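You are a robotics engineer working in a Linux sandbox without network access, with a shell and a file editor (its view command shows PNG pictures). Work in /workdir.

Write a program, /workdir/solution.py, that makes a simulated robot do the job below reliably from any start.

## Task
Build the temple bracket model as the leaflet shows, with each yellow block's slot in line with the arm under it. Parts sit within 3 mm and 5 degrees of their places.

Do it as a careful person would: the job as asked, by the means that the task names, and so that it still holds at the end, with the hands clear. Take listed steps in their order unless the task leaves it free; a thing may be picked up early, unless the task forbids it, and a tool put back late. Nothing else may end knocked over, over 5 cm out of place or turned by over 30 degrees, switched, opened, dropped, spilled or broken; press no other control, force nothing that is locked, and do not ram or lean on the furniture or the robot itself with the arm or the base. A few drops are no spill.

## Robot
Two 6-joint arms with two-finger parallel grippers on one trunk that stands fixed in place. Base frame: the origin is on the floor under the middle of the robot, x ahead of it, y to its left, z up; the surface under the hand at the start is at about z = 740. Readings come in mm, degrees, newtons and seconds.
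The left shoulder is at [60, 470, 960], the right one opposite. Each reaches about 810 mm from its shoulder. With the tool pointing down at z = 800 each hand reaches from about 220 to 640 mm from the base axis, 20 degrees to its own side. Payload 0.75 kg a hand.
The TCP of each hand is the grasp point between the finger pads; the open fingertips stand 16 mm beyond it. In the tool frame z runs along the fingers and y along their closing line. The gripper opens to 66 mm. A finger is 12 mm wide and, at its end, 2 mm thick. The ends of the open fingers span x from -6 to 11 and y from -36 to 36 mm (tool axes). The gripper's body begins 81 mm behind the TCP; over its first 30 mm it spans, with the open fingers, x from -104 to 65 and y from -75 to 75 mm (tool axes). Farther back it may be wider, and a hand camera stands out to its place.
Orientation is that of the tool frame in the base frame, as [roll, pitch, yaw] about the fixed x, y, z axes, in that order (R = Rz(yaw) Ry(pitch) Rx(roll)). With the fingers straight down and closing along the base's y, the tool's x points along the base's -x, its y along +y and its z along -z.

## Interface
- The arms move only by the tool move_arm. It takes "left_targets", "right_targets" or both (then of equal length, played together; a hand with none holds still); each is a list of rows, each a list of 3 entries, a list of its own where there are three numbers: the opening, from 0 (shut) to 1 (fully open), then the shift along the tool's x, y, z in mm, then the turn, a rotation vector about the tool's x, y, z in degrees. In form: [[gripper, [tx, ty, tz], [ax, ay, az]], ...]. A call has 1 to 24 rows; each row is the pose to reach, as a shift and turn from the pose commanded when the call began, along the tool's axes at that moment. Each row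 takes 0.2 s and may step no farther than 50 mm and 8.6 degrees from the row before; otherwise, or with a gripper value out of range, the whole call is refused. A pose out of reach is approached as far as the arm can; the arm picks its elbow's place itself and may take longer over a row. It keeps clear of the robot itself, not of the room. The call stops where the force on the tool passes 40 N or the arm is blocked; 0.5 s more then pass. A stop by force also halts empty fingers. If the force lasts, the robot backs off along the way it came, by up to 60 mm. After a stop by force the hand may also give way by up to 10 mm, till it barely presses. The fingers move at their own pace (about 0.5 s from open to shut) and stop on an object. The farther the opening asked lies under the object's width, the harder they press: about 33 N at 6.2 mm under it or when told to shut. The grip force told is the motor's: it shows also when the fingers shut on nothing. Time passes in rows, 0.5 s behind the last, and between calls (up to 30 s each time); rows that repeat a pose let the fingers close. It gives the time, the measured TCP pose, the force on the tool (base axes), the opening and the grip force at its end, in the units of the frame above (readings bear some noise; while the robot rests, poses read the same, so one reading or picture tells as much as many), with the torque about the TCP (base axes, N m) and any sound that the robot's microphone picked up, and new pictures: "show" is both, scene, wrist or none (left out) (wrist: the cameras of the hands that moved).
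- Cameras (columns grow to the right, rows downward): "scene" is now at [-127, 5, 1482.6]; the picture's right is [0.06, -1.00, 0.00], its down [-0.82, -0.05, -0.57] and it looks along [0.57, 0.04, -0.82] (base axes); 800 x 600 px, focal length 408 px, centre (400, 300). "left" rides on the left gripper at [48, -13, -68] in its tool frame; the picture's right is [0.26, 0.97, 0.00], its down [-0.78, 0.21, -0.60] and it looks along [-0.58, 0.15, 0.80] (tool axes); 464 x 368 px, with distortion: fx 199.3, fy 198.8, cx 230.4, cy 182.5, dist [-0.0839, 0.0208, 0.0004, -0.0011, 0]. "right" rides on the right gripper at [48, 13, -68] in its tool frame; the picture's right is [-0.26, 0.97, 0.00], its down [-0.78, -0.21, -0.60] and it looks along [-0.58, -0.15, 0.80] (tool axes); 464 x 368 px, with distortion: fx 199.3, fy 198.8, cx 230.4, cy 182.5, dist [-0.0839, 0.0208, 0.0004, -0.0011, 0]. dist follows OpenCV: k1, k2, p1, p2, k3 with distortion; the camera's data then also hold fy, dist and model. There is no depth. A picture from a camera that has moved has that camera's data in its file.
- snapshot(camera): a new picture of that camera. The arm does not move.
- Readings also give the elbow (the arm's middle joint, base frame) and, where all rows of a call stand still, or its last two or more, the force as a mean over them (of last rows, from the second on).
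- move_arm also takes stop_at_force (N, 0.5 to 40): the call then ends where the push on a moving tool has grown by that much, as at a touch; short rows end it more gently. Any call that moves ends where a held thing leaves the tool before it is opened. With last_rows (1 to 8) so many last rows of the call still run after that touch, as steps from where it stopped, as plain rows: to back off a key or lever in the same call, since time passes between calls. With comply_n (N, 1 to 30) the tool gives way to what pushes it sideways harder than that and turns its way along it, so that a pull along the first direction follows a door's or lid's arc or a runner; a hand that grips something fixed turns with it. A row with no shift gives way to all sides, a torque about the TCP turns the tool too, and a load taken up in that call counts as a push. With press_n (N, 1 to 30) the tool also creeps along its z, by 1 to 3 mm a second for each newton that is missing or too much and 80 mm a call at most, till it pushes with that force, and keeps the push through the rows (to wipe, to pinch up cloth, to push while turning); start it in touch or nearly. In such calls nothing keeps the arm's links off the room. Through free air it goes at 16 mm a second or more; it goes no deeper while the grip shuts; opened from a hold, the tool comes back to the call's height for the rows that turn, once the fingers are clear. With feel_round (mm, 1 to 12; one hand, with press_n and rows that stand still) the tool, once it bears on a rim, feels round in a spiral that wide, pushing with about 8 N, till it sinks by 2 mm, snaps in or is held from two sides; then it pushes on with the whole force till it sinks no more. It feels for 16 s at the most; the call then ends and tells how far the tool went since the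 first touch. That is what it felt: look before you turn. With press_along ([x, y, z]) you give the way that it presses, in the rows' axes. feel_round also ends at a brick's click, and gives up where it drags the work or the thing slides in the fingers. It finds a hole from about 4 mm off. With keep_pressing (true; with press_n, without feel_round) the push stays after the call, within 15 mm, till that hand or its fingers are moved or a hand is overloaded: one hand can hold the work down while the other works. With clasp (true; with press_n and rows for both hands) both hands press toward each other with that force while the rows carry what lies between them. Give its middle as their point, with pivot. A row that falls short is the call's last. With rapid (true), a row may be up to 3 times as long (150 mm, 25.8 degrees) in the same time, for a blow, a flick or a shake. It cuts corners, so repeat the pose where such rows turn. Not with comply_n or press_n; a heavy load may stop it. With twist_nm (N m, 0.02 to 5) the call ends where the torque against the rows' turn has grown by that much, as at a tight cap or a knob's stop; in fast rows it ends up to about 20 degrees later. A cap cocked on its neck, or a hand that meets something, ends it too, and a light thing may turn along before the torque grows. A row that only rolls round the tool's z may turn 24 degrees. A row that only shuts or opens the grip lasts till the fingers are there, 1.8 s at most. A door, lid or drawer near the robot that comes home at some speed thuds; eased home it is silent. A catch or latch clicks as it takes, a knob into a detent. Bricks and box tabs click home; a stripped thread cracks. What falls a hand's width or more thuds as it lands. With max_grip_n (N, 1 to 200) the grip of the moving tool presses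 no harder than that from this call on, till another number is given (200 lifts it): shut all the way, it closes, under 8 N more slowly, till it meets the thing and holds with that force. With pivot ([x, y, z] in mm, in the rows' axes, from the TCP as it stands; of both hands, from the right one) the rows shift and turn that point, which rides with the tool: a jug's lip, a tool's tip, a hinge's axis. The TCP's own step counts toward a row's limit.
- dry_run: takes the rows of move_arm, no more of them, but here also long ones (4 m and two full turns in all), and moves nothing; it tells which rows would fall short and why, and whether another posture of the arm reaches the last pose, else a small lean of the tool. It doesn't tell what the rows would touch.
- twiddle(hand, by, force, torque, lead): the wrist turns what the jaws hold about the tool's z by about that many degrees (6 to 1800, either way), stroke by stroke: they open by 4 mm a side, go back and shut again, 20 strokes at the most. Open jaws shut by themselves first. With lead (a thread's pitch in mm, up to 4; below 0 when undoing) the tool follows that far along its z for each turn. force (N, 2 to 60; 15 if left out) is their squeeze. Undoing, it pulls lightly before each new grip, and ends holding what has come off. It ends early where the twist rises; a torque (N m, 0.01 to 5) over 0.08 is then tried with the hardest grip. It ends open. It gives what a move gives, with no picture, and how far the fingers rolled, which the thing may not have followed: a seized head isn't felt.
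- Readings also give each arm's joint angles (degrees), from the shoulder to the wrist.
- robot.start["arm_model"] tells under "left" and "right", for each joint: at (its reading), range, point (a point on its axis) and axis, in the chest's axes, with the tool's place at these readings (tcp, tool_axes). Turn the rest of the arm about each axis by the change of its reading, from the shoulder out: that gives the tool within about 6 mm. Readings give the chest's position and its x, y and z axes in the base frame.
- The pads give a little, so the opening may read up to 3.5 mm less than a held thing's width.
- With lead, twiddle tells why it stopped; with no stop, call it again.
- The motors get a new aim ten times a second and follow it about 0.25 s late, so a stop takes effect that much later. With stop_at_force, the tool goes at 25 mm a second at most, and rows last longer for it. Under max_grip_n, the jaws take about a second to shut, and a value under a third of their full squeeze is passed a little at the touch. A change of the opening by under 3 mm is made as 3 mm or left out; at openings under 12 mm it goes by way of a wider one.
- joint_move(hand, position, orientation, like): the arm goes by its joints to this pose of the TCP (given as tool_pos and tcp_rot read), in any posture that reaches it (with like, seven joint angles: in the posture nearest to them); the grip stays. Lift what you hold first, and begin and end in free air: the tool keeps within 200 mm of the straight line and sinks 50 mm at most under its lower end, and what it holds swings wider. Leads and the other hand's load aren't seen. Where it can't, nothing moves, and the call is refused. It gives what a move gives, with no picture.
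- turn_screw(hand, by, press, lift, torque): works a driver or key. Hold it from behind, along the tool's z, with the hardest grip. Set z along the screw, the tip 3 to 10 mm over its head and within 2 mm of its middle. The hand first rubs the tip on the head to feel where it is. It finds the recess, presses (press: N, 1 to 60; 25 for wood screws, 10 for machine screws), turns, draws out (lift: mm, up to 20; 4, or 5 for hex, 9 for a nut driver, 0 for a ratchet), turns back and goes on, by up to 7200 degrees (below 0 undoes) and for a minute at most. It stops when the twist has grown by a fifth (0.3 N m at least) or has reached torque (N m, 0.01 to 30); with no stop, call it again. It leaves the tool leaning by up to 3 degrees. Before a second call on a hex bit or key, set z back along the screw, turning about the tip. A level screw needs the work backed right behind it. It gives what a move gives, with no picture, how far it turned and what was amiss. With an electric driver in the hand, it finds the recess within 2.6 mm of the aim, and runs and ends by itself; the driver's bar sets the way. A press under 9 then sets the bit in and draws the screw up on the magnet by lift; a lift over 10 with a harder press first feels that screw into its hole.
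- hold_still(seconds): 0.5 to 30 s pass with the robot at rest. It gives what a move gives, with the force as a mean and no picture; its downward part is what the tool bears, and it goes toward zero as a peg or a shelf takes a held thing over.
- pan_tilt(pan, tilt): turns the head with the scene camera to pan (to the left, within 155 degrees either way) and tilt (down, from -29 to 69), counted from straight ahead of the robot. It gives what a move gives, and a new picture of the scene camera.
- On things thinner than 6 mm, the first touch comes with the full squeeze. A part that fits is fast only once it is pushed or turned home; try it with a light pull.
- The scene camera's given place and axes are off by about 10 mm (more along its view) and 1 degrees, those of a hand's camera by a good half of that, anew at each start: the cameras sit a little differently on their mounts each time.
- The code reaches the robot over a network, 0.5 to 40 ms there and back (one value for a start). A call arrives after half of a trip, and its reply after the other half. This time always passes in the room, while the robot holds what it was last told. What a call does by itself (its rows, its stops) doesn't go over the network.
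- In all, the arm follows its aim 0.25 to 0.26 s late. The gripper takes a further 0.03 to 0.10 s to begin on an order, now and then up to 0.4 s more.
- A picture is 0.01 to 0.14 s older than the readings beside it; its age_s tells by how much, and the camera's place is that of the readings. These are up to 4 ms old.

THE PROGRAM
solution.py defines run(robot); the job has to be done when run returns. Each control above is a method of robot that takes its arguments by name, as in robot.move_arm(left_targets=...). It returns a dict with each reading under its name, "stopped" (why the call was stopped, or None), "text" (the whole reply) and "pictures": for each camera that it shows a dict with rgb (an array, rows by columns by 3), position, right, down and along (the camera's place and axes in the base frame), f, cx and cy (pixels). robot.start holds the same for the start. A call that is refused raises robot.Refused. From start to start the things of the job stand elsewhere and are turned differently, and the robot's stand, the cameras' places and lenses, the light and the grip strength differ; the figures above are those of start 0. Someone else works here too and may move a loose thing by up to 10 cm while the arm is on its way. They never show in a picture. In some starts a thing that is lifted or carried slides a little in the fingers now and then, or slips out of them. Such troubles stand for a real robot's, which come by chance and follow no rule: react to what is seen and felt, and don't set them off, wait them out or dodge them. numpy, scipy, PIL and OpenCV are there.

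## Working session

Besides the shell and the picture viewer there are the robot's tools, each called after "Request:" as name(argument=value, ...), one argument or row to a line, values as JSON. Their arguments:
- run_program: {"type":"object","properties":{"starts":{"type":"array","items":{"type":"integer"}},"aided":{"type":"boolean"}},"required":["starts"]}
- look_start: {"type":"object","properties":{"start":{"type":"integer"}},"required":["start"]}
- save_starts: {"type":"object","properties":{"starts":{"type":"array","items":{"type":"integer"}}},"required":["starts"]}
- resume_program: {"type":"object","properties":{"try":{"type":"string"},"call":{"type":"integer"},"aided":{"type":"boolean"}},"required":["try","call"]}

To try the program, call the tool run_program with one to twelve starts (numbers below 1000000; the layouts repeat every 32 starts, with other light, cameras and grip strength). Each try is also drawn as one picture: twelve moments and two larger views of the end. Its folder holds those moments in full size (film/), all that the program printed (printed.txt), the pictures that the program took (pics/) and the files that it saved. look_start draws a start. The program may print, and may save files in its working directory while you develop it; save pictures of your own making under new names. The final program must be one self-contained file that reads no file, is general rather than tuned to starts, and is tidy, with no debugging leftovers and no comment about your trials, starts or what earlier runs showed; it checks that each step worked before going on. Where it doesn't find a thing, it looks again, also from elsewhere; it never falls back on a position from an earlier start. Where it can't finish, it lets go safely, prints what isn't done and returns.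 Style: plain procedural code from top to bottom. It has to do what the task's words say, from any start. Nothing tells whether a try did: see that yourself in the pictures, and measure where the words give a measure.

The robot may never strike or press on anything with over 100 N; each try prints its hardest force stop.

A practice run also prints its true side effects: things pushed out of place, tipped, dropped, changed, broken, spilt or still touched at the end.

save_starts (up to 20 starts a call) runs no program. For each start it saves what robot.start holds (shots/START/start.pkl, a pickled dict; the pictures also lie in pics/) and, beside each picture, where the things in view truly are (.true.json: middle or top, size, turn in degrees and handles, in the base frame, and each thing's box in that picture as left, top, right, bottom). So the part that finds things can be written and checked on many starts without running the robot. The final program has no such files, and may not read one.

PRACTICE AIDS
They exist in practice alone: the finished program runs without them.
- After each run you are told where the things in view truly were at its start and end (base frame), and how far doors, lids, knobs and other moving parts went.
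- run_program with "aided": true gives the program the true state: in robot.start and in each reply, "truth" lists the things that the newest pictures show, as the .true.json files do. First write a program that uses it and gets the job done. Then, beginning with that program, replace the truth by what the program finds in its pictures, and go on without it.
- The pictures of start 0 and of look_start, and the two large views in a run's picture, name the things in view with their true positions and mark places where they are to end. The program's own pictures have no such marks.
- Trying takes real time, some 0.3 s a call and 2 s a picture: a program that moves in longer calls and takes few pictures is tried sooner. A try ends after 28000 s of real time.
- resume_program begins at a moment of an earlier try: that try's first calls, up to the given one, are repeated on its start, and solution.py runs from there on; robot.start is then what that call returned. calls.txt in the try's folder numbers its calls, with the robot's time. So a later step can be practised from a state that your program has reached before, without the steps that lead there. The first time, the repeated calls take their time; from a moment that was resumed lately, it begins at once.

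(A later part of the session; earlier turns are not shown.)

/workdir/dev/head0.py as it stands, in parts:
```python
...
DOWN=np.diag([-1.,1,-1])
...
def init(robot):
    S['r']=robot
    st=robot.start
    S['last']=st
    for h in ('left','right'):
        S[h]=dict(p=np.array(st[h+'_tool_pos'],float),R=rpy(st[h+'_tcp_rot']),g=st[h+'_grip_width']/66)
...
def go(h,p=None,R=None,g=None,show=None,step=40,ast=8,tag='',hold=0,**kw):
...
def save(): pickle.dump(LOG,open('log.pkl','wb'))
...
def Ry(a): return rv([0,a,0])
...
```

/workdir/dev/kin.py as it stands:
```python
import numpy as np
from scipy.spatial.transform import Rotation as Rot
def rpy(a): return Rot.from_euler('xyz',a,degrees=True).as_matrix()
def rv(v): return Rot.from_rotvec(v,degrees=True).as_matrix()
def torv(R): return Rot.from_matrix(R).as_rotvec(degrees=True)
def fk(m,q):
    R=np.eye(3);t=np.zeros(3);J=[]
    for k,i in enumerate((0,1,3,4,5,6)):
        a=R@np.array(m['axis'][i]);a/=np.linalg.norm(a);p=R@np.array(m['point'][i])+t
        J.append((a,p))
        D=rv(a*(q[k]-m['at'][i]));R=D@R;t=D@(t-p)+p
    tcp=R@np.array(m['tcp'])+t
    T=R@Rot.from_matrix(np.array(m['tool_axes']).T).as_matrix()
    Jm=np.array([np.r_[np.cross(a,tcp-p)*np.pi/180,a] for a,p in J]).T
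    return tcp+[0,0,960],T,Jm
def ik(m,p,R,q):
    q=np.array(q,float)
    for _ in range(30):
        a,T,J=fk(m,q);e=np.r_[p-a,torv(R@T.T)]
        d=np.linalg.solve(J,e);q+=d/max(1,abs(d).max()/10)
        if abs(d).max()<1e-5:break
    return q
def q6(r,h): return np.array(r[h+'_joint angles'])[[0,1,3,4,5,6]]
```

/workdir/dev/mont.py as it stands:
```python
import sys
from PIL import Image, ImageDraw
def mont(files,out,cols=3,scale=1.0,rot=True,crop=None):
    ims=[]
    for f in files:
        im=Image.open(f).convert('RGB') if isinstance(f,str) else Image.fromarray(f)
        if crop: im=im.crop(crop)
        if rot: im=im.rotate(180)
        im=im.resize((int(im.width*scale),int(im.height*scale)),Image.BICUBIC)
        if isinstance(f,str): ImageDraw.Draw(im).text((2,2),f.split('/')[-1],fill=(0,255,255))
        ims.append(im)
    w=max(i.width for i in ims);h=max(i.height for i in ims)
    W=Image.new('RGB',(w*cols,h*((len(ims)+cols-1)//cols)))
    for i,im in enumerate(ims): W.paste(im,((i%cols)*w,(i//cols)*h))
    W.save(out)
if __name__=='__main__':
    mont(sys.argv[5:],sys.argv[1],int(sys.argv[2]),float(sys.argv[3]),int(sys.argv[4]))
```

```bash
cd /workdir; python3 -c "import matplotlib; print(matplotlib.__version__)"; which gcc g++ cc; python3 -c "import numba"; pip list 2>/dev/null | head -40; cat > dev/t2.py <<'EOF'
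import sys,pickle; sys.path.insert(0,'dev')
from kin import *
np.set_printoptions(precision=2,suppress=True,linewidth=200)
L=pickle.load(open(sys.argv[1]+'/log.pkl','rb'))
m=pickle.load(open('shots/0/start.pkl','rb'))['arm_model']['left']
for tag,c,r in L[1:]:
    q0=q6(r,'left')
    q=ik(m,np.array(r['left_tool_pos']),rpy(r['left_tcp_rot']),q0)
    qc=ik(m,c['left']['p'],c['left']['R'],q0)
    if tag.startswith('rot') and tag!='rot1': continue
    print(tag,r['clock'],c['left']['p'],np.array(r['left_tool_pos'])-c['left']['p'],q-qc)
EOF
python3 dev/t2.py runs/004_start0 | awk 'NR<12 || (NR>36 && NR<135) || NR>118' | cut -c1-130 | awk 'NR<12 || NR%2==0 || NR>92'
```

```text
jm 3.4 [450.  60. 900.] [ -5.5   5.1 -12.2] [-0.04  0.5   1.14  0.6   0.4  -0.83]
hold 4.9 [450.  60. 900.] [ -3.8   5.1 -12.2] [-0.05  0.66  0.95  0.16  0.33 -0.27]
hold 6.4 [450.  60. 900.] [ -3.8   5.1 -12.2] [-0.05  0.66  0.95  0.16  0.33 -0.27]
hold 7.9 [450.  60. 900.] [ -3.8   5.1 -12.2] [-0.05  0.66  0.95  0.16  0.33 -0.27]
hold 9.4 [450.  60. 900.] [ -3.8   5.1 -12.2] [-0.05  0.66  0.95  0.16  0.33 -0.27]
sweep0 10.5 [452.  60. 900.] [ -5.6   4.8 -12.2] [ 0.1   0.4   1.4   0.16  0.1  -0.08]
sweep0 11.6 [454.  60. 900.] [ -6.2   2.8 -11.8] [ 0.3   0.46  1.27  0.05 -0.01  0.24]
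sweep0 12.8 [456.  60. 900.] [ -5.9   3.  -11.3] [ 0.3   0.41  1.28 -0.06 -0.    0.37]
sweep0 13.9 [458.  60. 900.] [ -6.    2.5 -11.1] [ 0.36  0.52  1.03 -0.12  0.23  0.42]
sweep0 15.0 [460.  60. 900.] [ -5.2   2.3 -11.3] [ 0.28  0.61  0.9  -0.05  0.16  0.3 ]
sweep0 16.1 [462.  60. 900.] [ -5.4   2.2 -11.2] [ 0.31  0.59  0.92 -0.05  0.17  0.32]
sweep0 45.3 [450.  60. 900.] [ -5.6   2.6 -11.6] [ 0.33  0.64  0.93 -0.11  0.23  0.49]
sweep1 47.5 [450.  64. 900.] [ -4.3  -0.4 -13.4] [ 0.41  1.4  -0.08 -0.05  0.43  0.56]
sweep1 49.8 [450.  68. 900.] [ -4.3   0.4 -19.2] [ 0.35  2.04 -0.14 -0.02  0.44  0.45]
sweep1 52.0 [450.  72. 900.] [ -5.    0.8 -20.8] [0.35 2.01 0.23 0.03 0.14 0.42]
sweep1 54.2 [450.  76. 900.] [ -4.9   0.1 -20.4] [ 0.4   2.11 -0.01  0.03  0.29  0.42]
sweep1 56.5 [450.  72. 900.] [ -4.5   3.9 -18.2] [0.12 1.47 0.68 0.   0.28 0.29]
sweep1 58.7 [450.  68. 900.] [ -2.    5.4 -12.7] [-0.16  0.87  0.73 -0.05  0.26  0.19]
sweep1 61.0 [450.  64. 900.] [ -1.2   6.7 -12.8] [-0.32  0.64  1.17 -0.06 -0.16  0.01]
sweep1 63.2 [450.  60. 900.] [ -1.5   5.9 -12.7] [-0.22  0.75  0.95 -0.09  0.03 -0.01]
sweep1 65.5 [450.  56. 900.] [ -1.2   6.6 -11. ] [-0.29  0.55  0.96 -0.05  0.19 -0.15]
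sweep1 67.7 [450.  52. 900.] [ -1.1   6.8 -11.6] [-0.3   0.59  1.   -0.09  0.17 -0.2 ]
sweep1 69.9 [450.  48. 900.] [ -1.6   6.7 -11.7] [-0.25  0.53  1.13 -0.1   0.12 -0.13]
sweep1 72.2 [450.  44. 900.] [ -2.3   6.  -10.9] [-0.15  0.47  1.06 -0.07  0.24 -0.17]
sweep1 74.4 [450.  48. 900.] [ -1.9   1.3 -10.9] [ 0.11  1.24 -0.31 -0.02  0.67 -0.12]
sweep1 76.7 [450.  52. 900.] [ -4.   -0.4 -17.6] [ 0.38  1.94 -0.31 -0.05  0.46 -0.04]
sweep1 78.9 [450.  56. 900.] [ -4.5   0.1 -21.3] [ 0.36  2.25 -0.19  0.04  0.37 -0.  ]
sweep1 81.2 [450.  60. 900.] [ -4.1   0.6 -20.9] [ 0.31  2.23 -0.22  0.02  0.46  0.14]
sweep2 83.4 [450.  60. 904.] [ -4.1   1.9 -23.5] [ 0.22  2.26  0.23 -0.02  0.14  0.29]
sweep2 85.6 [450.  60. 908.] [ -4.5   2.9 -24. ] [ 0.21  2.18  0.45 -0.06  0.23  0.33]
sweep2 87.9 [450.  60. 912.] [ -5.7   4.5 -26.2] [ 0.21  2.08  1.04 -0.1   0.1   0.38]
sweep2 90.1 [450.  60. 916.] [ -6.    4.5 -26.6] [ 0.23  2.11  1.03 -0.08  0.21  0.39]
sweep2 92.3 [450.  60. 912.] [ -5.3   3.5 -21.9] [ 0.25  1.95  0.44 -0.05  0.66  0.2 ]
sweep2 94.6 [450.  60. 908.] [ -4.    1.8 -17.4] [ 0.2   1.7   0.05  0.12  0.59 -0.08]
sweep2 96.8 [450.  60. 904.] [ -3.3   0.2 -13.4] [ 0.21  1.44 -0.22  0.21  0.51 -0.24]
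sweep2 99.1 [450.  60. 900.] [ -2.8  -0.5 -10.5] [ 0.22  1.28 -0.45  0.2   0.62 -0.32]
sweep2 101.3 [450.  60. 896.] [ -3.3   0.1 -10.5] [ 0.23  1.02  0.03  0.13  0.27 -0.23]
sweep2 103.5 [450.  60. 892.] [-2.7 -0.7 -6.5] [ 0.23  0.79 -0.3   0.17  0.5  -0.2 ]
sweep2 105.8 [450.  60. 888.] [-3.1  0.  -6.5] [ 0.2   0.57  0.1   0.21  0.23 -0.21]
sweep2 108.0 [450.  60. 884.] [-2.8  0.1 -6.8] [ 0.16  0.6   0.1   0.23  0.16 -0.34]
sweep2 110.3 [450.  60. 888.] [ -4.1   1.8 -11.4] [ 0.21  0.9   0.42  0.06  0.26 -0.05]
sweep2 112.5 [450.  60. 892.] [ -4.9   3.2 -15.1] [0.2  1.13 0.68 0.04 0.29 0.07]
sweep2 114.8 [450.  60. 896.] [ -5.1   4.2 -18.1] [ 0.17  1.37  0.79 -0.01  0.33  0.25]
sweep2 117.0 [450.  60. 900.] [ -5.1   4.  -19.8] [ 0.17  1.58  0.73 -0.    0.33  0.29]
rot1 138.3 [450.  60. 900.] [ -5.1   3.4 -12.6] [ 0.15  0.51  1.33  0.12 -0.24  0.45]
rot1 140.5 [450.  60. 900.] [ -5.9   2.4 -11.2] [ 0.35  0.53  1.05 -0.08  0.13  0.16]
rot1 142.8 [450.  60. 900.] [ -5.1   1.5 -11.3] [ 0.38  0.67  0.85 -0.22  0.02  0.31]
rot1 145.0 [450.  60. 900.] [ -3.5   0.  -10.8] [ 0.08  1.02  0.02  0.66  0.26 -0.52]
rot1 147.2 [450.  60. 900.] [ -1.1   1.3 -13.1] [-0.2   1.52 -0.48  0.73  0.53 -0.81]
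rot1 149.5 [450.  60. 900.] [  0.6   2.8 -17. ] [-0.27  1.85 -0.24  0.17  0.12 -0.2 ]
rot1 151.7 [450.  60. 900.] [ -1.    3.5 -20.8] [-0.22  2.19 -0.22  0.33  0.41 -0.58]
rot1 154.0 [450.  60. 900.] [ -4.4   4.6 -21.6] [ 0.03  1.58  1.08  0.1  -0.22  0.24]
rot1 155.1 [450.  60. 900.] [ -6.8   3.4 -20. ] [ 0.33  1.28  1.34 -0.   -0.2   0.61]
step 175.0 [450.  60. 930.] [ -3.6   3.2 -26.2] [0.04 2.41 0.37 0.2  0.39 0.01]
hold 176.0 [450.  60. 930.] [ -3.6   3.  -25.5] [0.06 2.33 0.41 0.15 0.33 0.13]
hold 177.0 [450.  60. 930.] [ -3.6   3.  -25.5] [0.06 2.33 0.41 0.15 0.33 0.13]
hold 178.0 [450.  60. 930.] [ -3.6   3.  -25.5] [0.06 2.33 0.41 0.15 0.33 0.13]
hold 183.5 [450.  60. 930.] [ -3.6   3.  -25.4] [0.06 2.33 0.39 0.16 0.35 0.12]
step 184.3 [450.  60. 900.] [-1.9  1.  -9.2] [ 0.06  0.79  0.24  0.08 -0.    0.01]
hold 185.3 [450.  60. 900.] [ -2.1   1.5 -10.3] [ 0.04  0.84  0.35  0.1  -0.02  0.03]
hold 186.3 [450.  60. 900.] [ -2.1   1.5 -10.3] [ 0.04  0.84  0.35  0.1  -0.02  0.03]
hold 187.4 [450.  60. 900.] [ -2.1   1.5 -10.3] [ 0.04  0.84  0.35  0.1  -0.02  0.03]
hold 192.9 [450.  60. 900.] [ -2.1   1.5 -10.3] [ 0.04  0.84  0.35  0.1  -0.02  0.03]
step 193.6 [450.  60. 870.] [-1.8  1.  -6. ] [ 0.07  0.62 -0.07  0.09  0.38  0.08]
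hold 194.6 [450.  60. 870.] [-1.7  0.9 -6.2] [ 0.05  0.61 -0.    0.15  0.23  0.04]
hold 195.6 [450.  60. 870.] [-1.7  0.9 -6.2] [ 0.05  0.61 -0.    0.15  0.23  0.04]
hold 196.6 [450.  60. 870.] [-1.7  0.9 -6.2] [ 0.05  0.61 -0.    0.15  0.23  0.04]
hold 202.1 [450.  60. 870.] [-1.8  0.9 -6.2] [0.06 0.59 0.02 0.14 0.23 0.05]
step 202.9 [450.  60. 900.] [ -5.5   6.8 -29.5] [ 0.03  2.05  1.75 -0.15 -0.64  0.6 ]
hold 203.9 [450.  60. 900.] [ -5.6   6.8 -29. ] [ 0.06  2.07  1.63 -0.19 -0.44  0.62]
hold 204.9 [450.  60. 900.] [ -5.6   6.8 -29. ] [ 0.06  2.07  1.63 -0.19 -0.44  0.62]
hold 205.9 [450.  60. 900.] [ -5.6   6.8 -29. ] [ 0.06  2.07  1.63 -0.19 -0.44  0.62]
hold 211.4 [450.  60. 900.] [ -5.6   6.8 -29. ] [ 0.06  2.07  1.63 -0.19 -0.44  0.62]Traceback (most recent call last):
  File "<string>", line 1, in <module>
    import matplotlib; print(matplotlib.__version__)
    ^^^^^^^^^^^^^^^^^
ModuleNotFoundError: No module named 'matplotlib'
which: no gcc in (/usr/local/sbin:/usr/local/bin:/usr/sbin:/usr/bin:/sbin:/bin)
which: no g++ in (/usr/local/sbin:/usr/local/bin:/usr/sbin:/usr/bin:/sbin:/bin)
which: no cc in (/usr/local/sbin:/usr/local/bin:/usr/sbin:/usr/bin:/sbin:/bin)
Traceback (most recent call last):
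  File "<string>", line 1, in <module>
    import numba
ModuleNotFoundError: No module named 'numba'
```

```bash
cd /workdir; cat dev/head0.py > solution.py; tail -n +6 dev/kin.py >> solution.py; cat >> solution.py <<'EOF'
def run(robot):
    init(robot)
    import builtins,io,contextlib
    m=robot.start['arm_model']['left']
    go('right',[300,-400,1000],DOWN)
    P=np.array([480.,50,900]); R=Ry(-25)@DOWN
    r=go('left',P,R,hold=3,tag='x')
    q0=ik(m,P,R,q6(r,'left'))
    with contextlib.redirect_stdout(io.StringIO()):
        for j,(w,s) in enumerate([(.6,.05),(1.4,.08),(1.2,.08),(.4,.06),(.4,.06),(.6,.1)]):
            ts=[-3*w,-w]+[0.]+[k*s for k in range(1,9)]+[8*s+.3,8*s+.6]
            t=ts[-1]-w*.8
            ts+=[t-k*s*1.5 for k in range(12)]+[-1.5*w-1,-1.5*w-2,0]
            for t in ts:
                q=q0.copy();q[j]+=t
                p,Rq,_=fk(m,q)
                go('left',p,Rq,tag='j%d %.2f'%(j,t),hold=1)
    save()
EOF
```

```text
(no output)
```

Request:
run_program(
  starts=[0],
  aided=true,
)

```text
start 0: the program ran to its end; ended at 160 s after 170 calls; force stops 0; side effects: none; picture: runs/005_start0/film.png
truly, at the start (base frame, mm): red column middle [370.0, -95.0, 789.0], turned -90.0 degrees; capital block middle [401.0, -238.0, 754.0], turned -98.0 degrees; short blue arm middle [310.0, 70.0, 753.0], turned -85.0 degrees; short green arm middle [320.0, 279.0, 753.0], turned -75.0 degrees; bearing block middle [418.0, -5.0, 749.0], turned -80.0 degrees; bearing block middle [411.0, -175.0, 749.0], turned -65.0 degrees; bearing block middle [465.0, -191.0, 749.0], turned -95.0 degrees; bearing block middle [462.0, -236.0, 749.0], turned -92.0 degrees; middle blue arm middle [387.0, 232.0, 753.0], turned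 -91.0 degrees; middle green arm middle [437.0, 305.0, 753.0], turned -93.0 degrees; bearing block middle [500.0, -102.0, 749.0], turned -91.0 degrees; bearing block middle [520.0, -152.0, 749.0], turned -84.0 degrees; bearing block middle [437.0, -107.0, 749.0], turned -66.0 degrees; bearing block middle [437.0, -321.0, 749.0], turned -68.0 degrees; long blue arm middle [506.0, 393.0, 753.0], turned -85.0 degrees; long green arm middle [637.0, 323.0, 753.0], turned -55.0 degrees
truly, at the end (base frame, mm): red column middle [370.0, -95.0, 789.0], turned -90.0 degrees; capital block middle [401.0, -238.0, 754.0], turned -98.0 degrees; short blue arm middle [310.0, 70.0, 753.0], turned -85.0 degrees; short green arm middle [320.0, 279.0, 753.0], turned -75.0 degrees; bearing block middle [418.0, -5.0, 749.0], turned -80.0 degrees; bearing block middle [411.0, -175.0, 749.0], turned -65.0 degrees; bearing block middle [465.0, -191.0, 749.0], turned -95.0 degrees; bearing block middle [462.0, -236.0, 749.0], turned -92.0 degrees; middle blue arm middle [387.0, 232.0, 753.0], turned -91.0 degrees; middle green arm middle [437.0, 305.0, 753.0], turned -93.0 degrees; bearing block middle [500.0, -102.0, 749.0], turned -91.0 degrees; bearing block middle [520.0, -152.0, 749.0], turned -84.0 degrees; bearing block middle [437.0, -107.0, 749.0], turned -66.0 degrees; bearing block middle [437.0, -321.0, 749.0], turned -68.0 degrees; long blue arm middle [506.0, 393.0, 753.0], turned -85.0 degrees; long green arm middle [637.0, 323.0, 753.0], turned -55.0 degrees
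 right cmd [ 300. -400. 1000.] err [1.9 3.1 1.4] [ 0.8 -0.  -0.2] F [5.2, 1.6, 1.9] w 66.0 None t 2.1
x left cmd [480.  50. 900.] err [-0.7 -0.3 -0.2] [ 0.5  0.5 -0.1] F [-7.7, 10.2, 0.0] w 66.0 None t 4.5
```

```bash
cd /workdir; cat > dev/t2.py <<'EOF'
import sys,pickle; sys.path.insert(0,'dev')
from kin import *
np.set_printoptions(precision=2,suppress=True,linewidth=200)
L=pickle.load(open(sys.argv[1]+'/log.pkl','rb'))
m=pickle.load(open('shots/0/start.pkl','rb'))['arm_model']['left']
qp=None;last=None;E=[]
for tag,c,r in L[1:]:
    q0=q6(r,'left')
    q=ik(m,np.array(r['left_tool_pos']),rpy(r['left_tcp_rot']),q0)
    E.append(q-q0)
    if qp is not None and tag[0]=='j':
        j=int(tag[1])
        if j!=last: print('\njoint',j); qs=q.copy(); last=j
        o=np.delete(q-qp,j)
        print('%s>%.2f(%.2f)'%(tag[3:],q[j]-qs[j],abs(o).max()),end=' ')
    qp=q
print(np.mean(E,0),np.std(E,0))
EOF
python3 dev/t2.py $(ls -d runs/* | tail -1)
```

```text
joint 0
-1.80>0.00(0.65) -0.60>0.99(0.17) 0.00>1.48(0.14) 0.05>1.48(0.00) 0.10>1.45(0.26) 0.15>1.51(0.06) 0.20>1.64(0.74) 0.25>1.66(0.05) 0.30>1.66(0.00) 0.35>1.77(0.13) 0.40>1.77(0.00) 0.70>2.05(0.10) 1.00>2.32(0.08) 0.52>2.36(0.42) 0.45>2.32(0.06) 0.37>2.20(0.41) 0.29>2.20(0.00) 0.22>2.18(0.04) 0.15>2.03(0.10) 0.07>2.01(0.07) -0.01>2.01(0.01) -0.08>1.89(0.02) -0.16>1.85(0.18) -0.23>1.83(0.09) -0.31>1.72(0.03) -1.90>-0.03(0.22) -2.90>-0.92(0.28) 0.00>1.92(0.14) 
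joint 1
-4.20>0.00(0.39) -1.40>0.87(0.14) 0.00>2.03(0.60) 0.08>2.03(0.57) 0.16>2.30(0.15) 0.24>2.30(0.00) 0.32>2.35(0.17) 0.40>2.57(0.32) 0.48>2.57(0.00) 0.56>2.57(0.00) 0.64>2.82(0.21) 0.94>3.27(0.21) 1.24>3.32(0.21) 0.12>3.35(0.56) 0.00>3.41(0.12) -0.12>3.36(0.10) -0.24>3.36(0.00) -0.36>3.41(0.53) -0.48>3.38(0.34) -0.60>3.34(0.10) -0.72>3.41(0.49) -0.84>3.10(0.22) -0.96>2.93(0.30) -1.08>2.89(0.05) -1.20>2.83(0.32) -3.10>0.94(0.21) -4.10>-0.54(0.44) 0.00>2.65(0.78) 
joint 2
-3.60>0.00(0.51) -1.20>2.00(0.52) 0.00>2.74(0.65) 0.08>3.20(0.12) 0.16>3.59(0.22) 0.24>4.09(0.25) 0.32>4.25(0.10) 0.40>4.25(0.00) 0.48>4.38(0.07) 0.56>4.83(0.29) 0.64>5.37(0.24) 0.94>5.25(0.63) 1.24>5.46(0.25) 0.28>5.11(0.16) 0.16>4.99(0.24) 0.04>5.07(0.26) -0.08>4.62(0.18) -0.20>4.33(0.06) -0.32>4.20(0.09) -0.44>4.20(0.00) -0.56>3.86(0.09) -0.68>3.82(0.02) -0.80>3.63(0.22) -0.92>3.59(0.02) -1.04>3.52(0.19) -2.80>1.21(0.27) -3.80>1.09(0.60) 0.00>5.00(0.73) 
joint 3
-1.20>0.00(0.25) -0.40>0.52(0.12) 0.00>1.06(0.07) 0.06>1.06(0.00) 0.12>1.06(0.00) 0.18>1.06(0.00) 0.24>1.10(0.14) 0.30>1.62(0.13) 0.36>1.62(0.00) 0.42>1.62(0.00) 0.48>1.62(0.00) 0.78>2.03(0.15) 1.08>2.03(0.00) 0.76>2.03(0.00) 0.67>1.98(0.30) 0.58>1.98(0.00) 0.49>1.98(0.00) 0.40>1.98(0.00) 0.31>1.98(0.00) 0.22>1.44(0.09) 0.13>1.44(0.00) 0.04>1.44(0.00) -0.05>1.34(0.11) -0.14>1.34(0.00) -0.23>1.37(0.12) -1.60>-0.35(0.61) -2.60>-1.22(0.19) 0.00>0.98(0.18) 
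joint 4
-1.20>0.00(0.34) -0.40>0.42(0.14) 0.00>0.59(0.06) 0.06>0.87(0.10) 0.12>1.20(0.11) 0.18>1.20(0.00) 0.24>1.22(0.01) 0.30>1.30(0.10) 0.36>1.39(0.06) 0.42>1.33(0.10) 0.48>1.33(0.00) 0.78>2.02(0.09) 1.08>2.04(0.04) 0.76>2.04(0.00) 0.67>1.98(0.11) 0.58>1.56(0.11) 0.49>1.56(0.00) 0.40>1.56(0.00) 0.31>1.56(0.00) 0.22>0.97(0.04) 0.13>1.01(0.07) 0.04>1.11(0.08) -0.05>1.11(0.00) -0.14>1.23(0.18) -0.23>1.32(0.18) -1.60>-0.51(0.11) -2.60>-1.27(0.10) 0.00>0.95(0.16) 
joint 5
-1.80>0.00(0.31) -0.60>0.51(0.23) 0.00>1.81(0.70) 0.10>1.80(0.03) 0.20>1.80(0.00) 0.30>1.91(0.08) 0.40>2.03(0.04) 0.50>2.19(0.04) 0.60>2.19(0.00) 0.70>2.19(0.00) 0.80>2.47(0.04) 1.10>2.55(0.08) 1.40>2.55(0.00) 0.92>2.65(0.06) 0.77>2.66(0.06) 0.62>2.67(0.50) 0.47>2.63(0.16) 0.32>2.63(0.00) 0.17>2.21(0.44) 0.02>2.20(0.01) -0.13>2.24(0.19) -0.28>1.79(0.15) -0.43>1.87(0.08) -0.58>1.49(0.18) -0.73>1.38(0.19) -1.90>0.07(0.34) -2.90>-0.90(0.48) 0.00>1.56(0.15) [-0.01  0.02  0.01  0.    0.    0.01] [0.03 0.04 0.08 0.05 0.07 0.05]
```

```bash
cd /workdir; cat > dev/t2.py <<'EOF'
import sys,pickle; sys.path.insert(0,'dev')
from kin import *
np.set_printoptions(precision=2,suppress=True,linewidth=200,formatter={'float':lambda x:'%5.2f'%x})
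L=pickle.load(open(sys.argv[1]+'/log.pkl','rb'))
m=pickle.load(open('shots/0/start.pkl','rb'))['arm_model']['left']
qs=None;t=0
for tag,c,r in L[1:]:
    q0=q6(r,'left')
    q=ik(m,np.array(r['left_tool_pos']),rpy(r['left_tcp_rot']),q0)
    if qs is None: qs=ik(m,c['left']['p'],c['left']['R'],q0)
    J=fk(m,q)[2]
    tau=(J[:3].T@np.array(r['left_ft_force']))*180/np.pi/1000+J[3:].T@np.array(r['left_ft_torque'])
    if tag[:2] in sys.argv[2:]: print('%-9s %.2f'%(tag,r['clock']-t),q-qs,np.array(r['left_tool_pos'])-c['left']['p'],tau)
    t=r['clock']
EOF
python3 dev/t2.py runs/005_start0 j0 j3
```

```text
j0 -1.80  0.90 [-1.62  0.43 -0.90  0.21  0.45 -0.35] [-0.39 -3.00  0.40] [ 0.29 -0.39 -0.72 -0.13 -0.46 -0.08]
j0 -0.60  0.90 [-0.63  0.45 -0.80  0.11  0.45 -0.19] [ 1.02 -0.92 -0.30] [ 0.41 -1.01 -1.56 -0.11 -0.94 -0.01]
j0 0.00   0.90 [-0.13  0.41 -0.77  0.15  0.60 -0.21] [ 1.40  0.30 -0.20] [-0.71  0.10  0.55 -0.14  0.43 -0.06]
j0 0.05   1.00 [-0.13  0.41 -0.77  0.15  0.60 -0.21] [ 1.77  0.67 -0.20] [-0.69  0.05  0.74 -0.11  0.63 -0.04]
j0 0.10   0.90 [-0.17  0.41 -0.76  0.23  0.86 -0.28] [ 1.73  1.93 -0.50] [-0.53 -0.06  0.77 -0.04  0.75 -0.06]
j0 0.15   0.90 [-0.11  0.42 -0.79  0.22  0.89 -0.22] [ 1.70  1.90 -0.50] [-1.40  0.53  2.13 -0.11  1.70 -0.06]
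j0 0.20   0.90 [ 0.02  0.33 -0.58 -0.03  0.15 -0.14] [ 2.47  0.16 -0.00] [-0.03 -1.09 -1.48 -0.18 -0.78 -0.03]
j0 0.25   0.90 [ 0.04  0.35 -0.63 -0.03  0.19 -0.13] [ 2.74  0.33  0.10] [ 0.24 -0.92 -1.51 -0.16 -0.89 -0.10]
j0 0.30   1.00 [ 0.04  0.35 -0.63 -0.03  0.19 -0.13] [ 3.10  0.69  0.10] [-0.26 -0.86 -1.41 -0.27 -0.81 -0.07]
j0 0.35   0.90 [ 0.15  0.44 -0.76 -0.05  0.26 -0.04] [ 2.87  0.16 -0.10] [-0.18 -1.37 -2.26 -0.38 -1.34 -0.07]
j0 0.40   0.90 [ 0.15  0.44 -0.76 -0.05  0.26 -0.04] [ 3.24  0.52 -0.10] [ 0.02 -0.94 -2.00 -0.29 -1.30 -0.07]
j0 0.70   0.90 [ 0.43  0.41 -0.66 -0.03  0.16 -0.13] [ 3.26  0.60 -0.30] [ 0.40 -1.31 -1.98 -0.15 -1.14 -0.04]
j0 1.00   0.90 [ 0.70  0.45 -0.74 -0.04  0.22 -0.07] [ 3.59  0.77 -0.30] [ 0.63 -1.17 -1.42 -0.01 -0.79 -0.01]
j0 0.52   1.00 [ 0.74  0.40 -0.31 -0.13 -0.11 -0.06] [-0.57 -2.41 -2.00] [ 0.16 -0.79 -1.23 -0.09 -0.73  0.02]
j0 0.45   0.90 [ 0.70  0.41 -0.34 -0.14 -0.07  0.00] [-0.83 -2.65 -2.00] [ 0.70 -0.63 -1.14  0.11 -0.74  0.07]
j0 0.37   0.90 [ 0.58  0.47 -0.45 -0.11  0.34 -0.05] [-0.98 -1.50 -2.20] [ 0.17 -0.44 -0.59 -0.02 -0.38 -0.02]
j0 0.29   0.90 [ 0.58  0.47 -0.45 -0.11  0.34 -0.05] [-1.53 -2.04 -2.20] [ 0.01 -0.01 -0.30 -0.05 -0.30 -0.04]
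j0 0.22   0.90 [ 0.56  0.44 -0.41 -0.11  0.31 -0.06] [-1.98 -2.39 -2.20] [ 0.67 -0.18 -0.84  0.14 -0.75  0.02]
j0 0.15   1.00 [ 0.41  0.40 -0.31 -0.11  0.24 -0.09] [-1.54 -1.74 -2.30] [ 0.33  0.42  0.20  0.17 -0.04  0.06]
j0 0.07   0.90 [ 0.39  0.41 -0.35 -0.12  0.30 -0.03] [-1.89 -2.09 -2.20] [ 1.23 -0.73 -1.87  0.07 -1.35  0.02]
j0 -0.01  0.90 [ 0.39  0.42 -0.34 -0.12  0.29 -0.02] [-2.44 -2.64 -2.30] [ 0.89 -0.60 -1.74 -0.01 -1.29 -0.02]
j0 -0.08  0.90 [ 0.27  0.43 -0.37 -0.12  0.29 -0.04] [-2.09 -2.39 -2.30] [ 0.86 -0.31 -1.43  0.08 -1.12  0.06]
j0 -0.16  1.00 [ 0.23  0.41 -0.31 -0.14  0.47 -0.06] [-2.73 -1.94 -2.50] [-0.27  0.68  1.44  0.17  0.94 -0.02]
j0 -0.23  0.90 [ 0.22  0.39 -0.30 -0.07  0.38 -0.11] [-3.18 -2.69 -2.40] [ 0.45 -0.88 -1.78 -0.15 -1.17 -0.07]
j0 -0.31  0.90 [ 0.10  0.40 -0.33 -0.06  0.40 -0.14] [-2.83 -2.44 -2.30] [-0.03  0.05  0.30  0.07  0.22  0.01]
j0 -1.90  0.90 [-1.64  0.50 -0.50  0.16  0.54 -0.11] [-2.09 -1.86 -2.70] [-0.57  1.34  1.63  0.02  0.83  0.01]
j0 -2.90  0.90 [-2.54  0.45 -0.22 -0.00  0.49  0.04] [-3.11 -1.69 -3.70] [ 0.07  1.37  2.17  0.27  1.27 -0.03]
j0 0.00   0.90 [ 0.30  0.43 -0.18  0.14  0.46  0.02] [-3.10 -1.30 -3.80] [ 0.26  1.48  1.93  0.37  0.99  0.03]
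j3 -1.20  0.90 [ 0.11  0.53  0.09 -1.10  0.27 -0.19] [-2.09  0.57 -6.29] [-0.05  0.66  0.22  0.09 -0.14  0.01]
j3 -0.40  0.90 [ 0.09  0.45  0.21 -0.58  0.24 -0.08] [-1.46  1.45 -5.85] [ 0.18  0.85  0.41  0.06  0.02 -0.01]
j3 0.00   0.90 [ 0.11  0.51  0.14 -0.04  0.23 -0.04] [-1.80  0.90 -6.20] [ 0.62  0.11 -0.79  0.08 -0.73  0.06]
j3 0.06   1.00 [ 0.11  0.51  0.14 -0.04  0.23 -0.04] [-1.66  1.00 -6.13] [ 0.16  0.21 -0.51  0.05 -0.50  0.07]
j3 0.12   0.90 [ 0.11  0.51  0.14 -0.04  0.23 -0.04] [-1.51  1.09 -6.07] [-0.47  0.52  0.63 -0.08  0.39  0.06]
j3 0.18   0.90 [ 0.11  0.51  0.14 -0.04  0.23 -0.04] [-1.37  1.19 -6.00] [ 0.05  0.27 -0.20 -0.00 -0.25  0.04]
j3 0.24   0.90 [ 0.10  0.50  0.15  0.00  0.37 -0.06] [-1.52  1.69 -6.03] [-0.33  1.00  1.50  0.14  0.84  0.07]
j3 0.30   0.90 [ 0.10  0.57  0.02  0.52  0.45 -0.13] [-2.48  0.79 -6.56] [-0.41  2.11  2.23  0.27  1.03  0.11]
j3 0.36   1.00 [ 0.10  0.57  0.02  0.52  0.45 -0.13] [-2.33  0.88 -6.50] [ 0.16  1.55  1.73  0.31  0.82  0.07]
j3 0.42   0.90 [ 0.10  0.57  0.02  0.52  0.45 -0.13] [-2.19  0.98 -6.43] [-0.25  1.63  1.90  0.24  0.94  0.07]
j3 0.48   0.90 [ 0.10  0.57  0.02  0.52  0.45 -0.13] [-2.04  1.08 -6.37] [ 0.17  0.90  0.27  0.08 -0.12  0.04]
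j3 0.78   0.90 [ 0.09  0.48  0.17  0.93  0.36 -0.12] [-2.41  1.17 -6.34] [ 0.35  0.65  0.28  0.16 -0.06  0.03]
j3 1.08   0.90 [ 0.09  0.48  0.17  0.93  0.36 -0.12] [-1.69  1.66 -6.01] [-0.18  1.40  1.31  0.14  0.51 -0.00]
j3 0.76   1.00 [ 0.09  0.48  0.17  0.93  0.36 -0.12] [-2.46  1.14 -6.36] [-0.06  1.18  0.84  0.17  0.22  0.07]
j3 0.67   0.90 [ 0.09  0.47 -0.02  0.88  0.66 -0.07] [-2.58  1.29 -5.46] [-0.62  1.82  2.67  0.28  1.56  0.05]
j3 0.58   0.90 [ 0.09  0.47 -0.02  0.88  0.66 -0.07] [-2.80  1.14 -5.56] [ 0.03  1.44  2.10  0.42  1.16  0.04]
j3 0.49   0.90 [ 0.09  0.47 -0.02  0.88  0.66 -0.07] [-3.02  1.00 -5.65] [-0.09  1.69  2.20  0.40  1.17  0.05]
j3 0.40   0.90 [ 0.09  0.47 -0.02  0.88  0.66 -0.07] [-3.23  0.85 -5.75] [-0.76  1.01  2.14  0.21  1.44  0.08]
j3 0.31   1.00 [ 0.09  0.47 -0.02  0.88  0.66 -0.07] [-3.45  0.70 -5.85] [-0.34  1.92  2.58  0.43  1.42  0.12]
j3 0.22   0.90 [ 0.10  0.52 -0.11  0.34  0.74 -0.12] [-2.27  1.36 -5.35] [-0.16  0.97  0.79  0.14  0.34 -0.04]
j3 0.13   0.90 [ 0.10  0.52 -0.11  0.34  0.74 -0.12] [-2.49  1.21 -5.45] [ 0.05  1.01  0.93  0.21  0.41 -0.02]
j3 0.04   0.90 [ 0.10  0.52 -0.11  0.34  0.74 -0.12] [-2.70  1.06 -5.56] [ 0.41  0.18  0.25  0.20  0.16 -0.01]
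j3 -0.05  1.00 [ 0.11  0.52 -0.21  0.24  0.82 -0.01] [-2.62  0.92 -4.96] [-0.93  1.46  2.56  0.24  1.62  0.07]
j3 -0.14  0.90 [ 0.11  0.52 -0.21  0.24  0.82 -0.01] [-2.84  0.77 -5.06] [-0.47  1.61  2.75  0.34  1.71  0.06]
j3 -0.23  0.90 [ 0.10  0.52 -0.23  0.27  0.80 -0.13] [-2.95  0.53 -5.06] [ 0.28  0.77  0.60  0.34  0.24  0.09]
j3 -1.60  0.90 [ 0.08  0.49 -0.02 -1.45  0.19 -0.10] [-1.55  0.03 -5.26] [ 0.46 -0.39 -1.53 -0.09 -1.21 -0.02]
j3 -2.60  1.00 [ 0.09  0.57 -0.17 -2.32  0.38 -0.07] [-1.84 -0.04 -5.49] [ 0.33 -0.41 -1.78 -0.09 -1.34  0.02]
j3 0.00   0.90 [ 0.10  0.49 -0.01 -0.12  0.57 -0.06] [-1.70  1.50 -5.20] [ 0.06  1.13  0.64  0.05  0.11 -0.04]
```

```bash
cd /workdir; cat > dev/t3.py <<'EOF'
import sys,pickle,cv2; sys.path.insert(0,'dev')
from kin import *
from mont import mont
L=pickle.load(open('runs/003_start0/log.pkl','rb'))
def proj(p,X):
    R=np.array([p['right'],p['down'],p['along']]);C=(X-p['position'])@R.T
    x=C[:,0]/C[:,2];y=C[:,1]/C[:,2];r=x*x+y*y;k=p['dist'];s=1+k[0]*r+k[1]*r*r
    return np.c_[(x*s+2*k[2]*x*y+k[3]*(r+2*x*x))*p['f']+p['cx'],(y*s+k[2]*(r+2*y*y)+2*k[3]*x*y)*p['fy']+p['cy']],C[:,2]>10
ims=[]
for tag,c,r in L:
    for h,p in r['pictures'].items():
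        if h=='scene' or tag=='leaf': continue
        im=p['rgb'].copy()
        for t in r['truth']:
            s=np.array(t['size'])/2
            X=np.array([[a,b,1] for a,b in((1,1),(1,-1),(-1,-1),(-1,1))])*s@rv([0,0,t['yaw']]).T+t['centre']
            u,ok=proj(p,X)
            if ok.all() and abs(u).max()<600: cv2.polylines(im,[u.round().astype('i4')],True,(255,0,255))
        Rt=rpy(r[h+'_tcp_rot']);X=np.array([[x,y,16] for x,y in((-6,33),(6,33),(6,-33),(-6,-33))])@Rt.T+r[h+'_tool_pos']
        cv2.polylines(im,[proj(p,X)[0].round().astype('i4')],True,(0,255,255))
        print(h,Rt.T@(p['position']-r[h+'_tool_pos']),(np.array([p['right'],p['down'],p['along']])@Rt).round(4).tolist())
        ims.append(im)
mont(ims,'pics/a.png',3,1.1)
EOF
python3 dev/t3.py
```

```text
left [ 46.61532853 -11.13264974 -66.78626547] [[0.2553, 0.9669, -0.0012], [-0.7757, 0.2041, -0.5971], [-0.5771, 0.1534, 0.8021]]
left [ 46.60975088 -10.89662125 -66.63456136] [[0.2563, 0.9665, -0.0009], [-0.7754, 0.2051, -0.5973], [-0.577, 0.1539, 0.8021]]
left [ 46.66583402 -10.86636798 -66.88222471] [[0.2546, 0.9671, -0.0006], [-0.7754, 0.2038, -0.5978], [-0.5779, 0.1528, 0.8017]]
left [ 46.54396107 -11.21361372 -66.91341087] [[0.2552, 0.9669, -0.0007], [-0.7748, 0.2042, -0.5984], [-0.5784, 0.1533, 0.8013]]
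left [ 46.77015767 -10.89811692 -66.64820627] [[0.2553, 0.9669, -0.0008], [-0.7751, 0.2043, -0.5978], [-0.5779, 0.1533, 0.8016]]
right [ 47.26304445  12.62945262 -67.81615999] [[-0.2569, 0.9664, -0.0015], [-0.7747, -0.2069, -0.5975], [-0.5777, -0.1523, 0.8018]]
right [ 47.08542679  12.36372531 -67.8014814 ] [[-0.2565, 0.9666, -0.0006], [-0.7754, -0.2061, -0.5969], [-0.5771, -0.1526, 0.8023]]
right [ 47.12226498  12.53747663 -67.5790191 ] [[-0.2569, 0.9664, -0.0023], [-0.7755, -0.2075, -0.5963], [-0.5766, -0.1514, 0.8029]]
```

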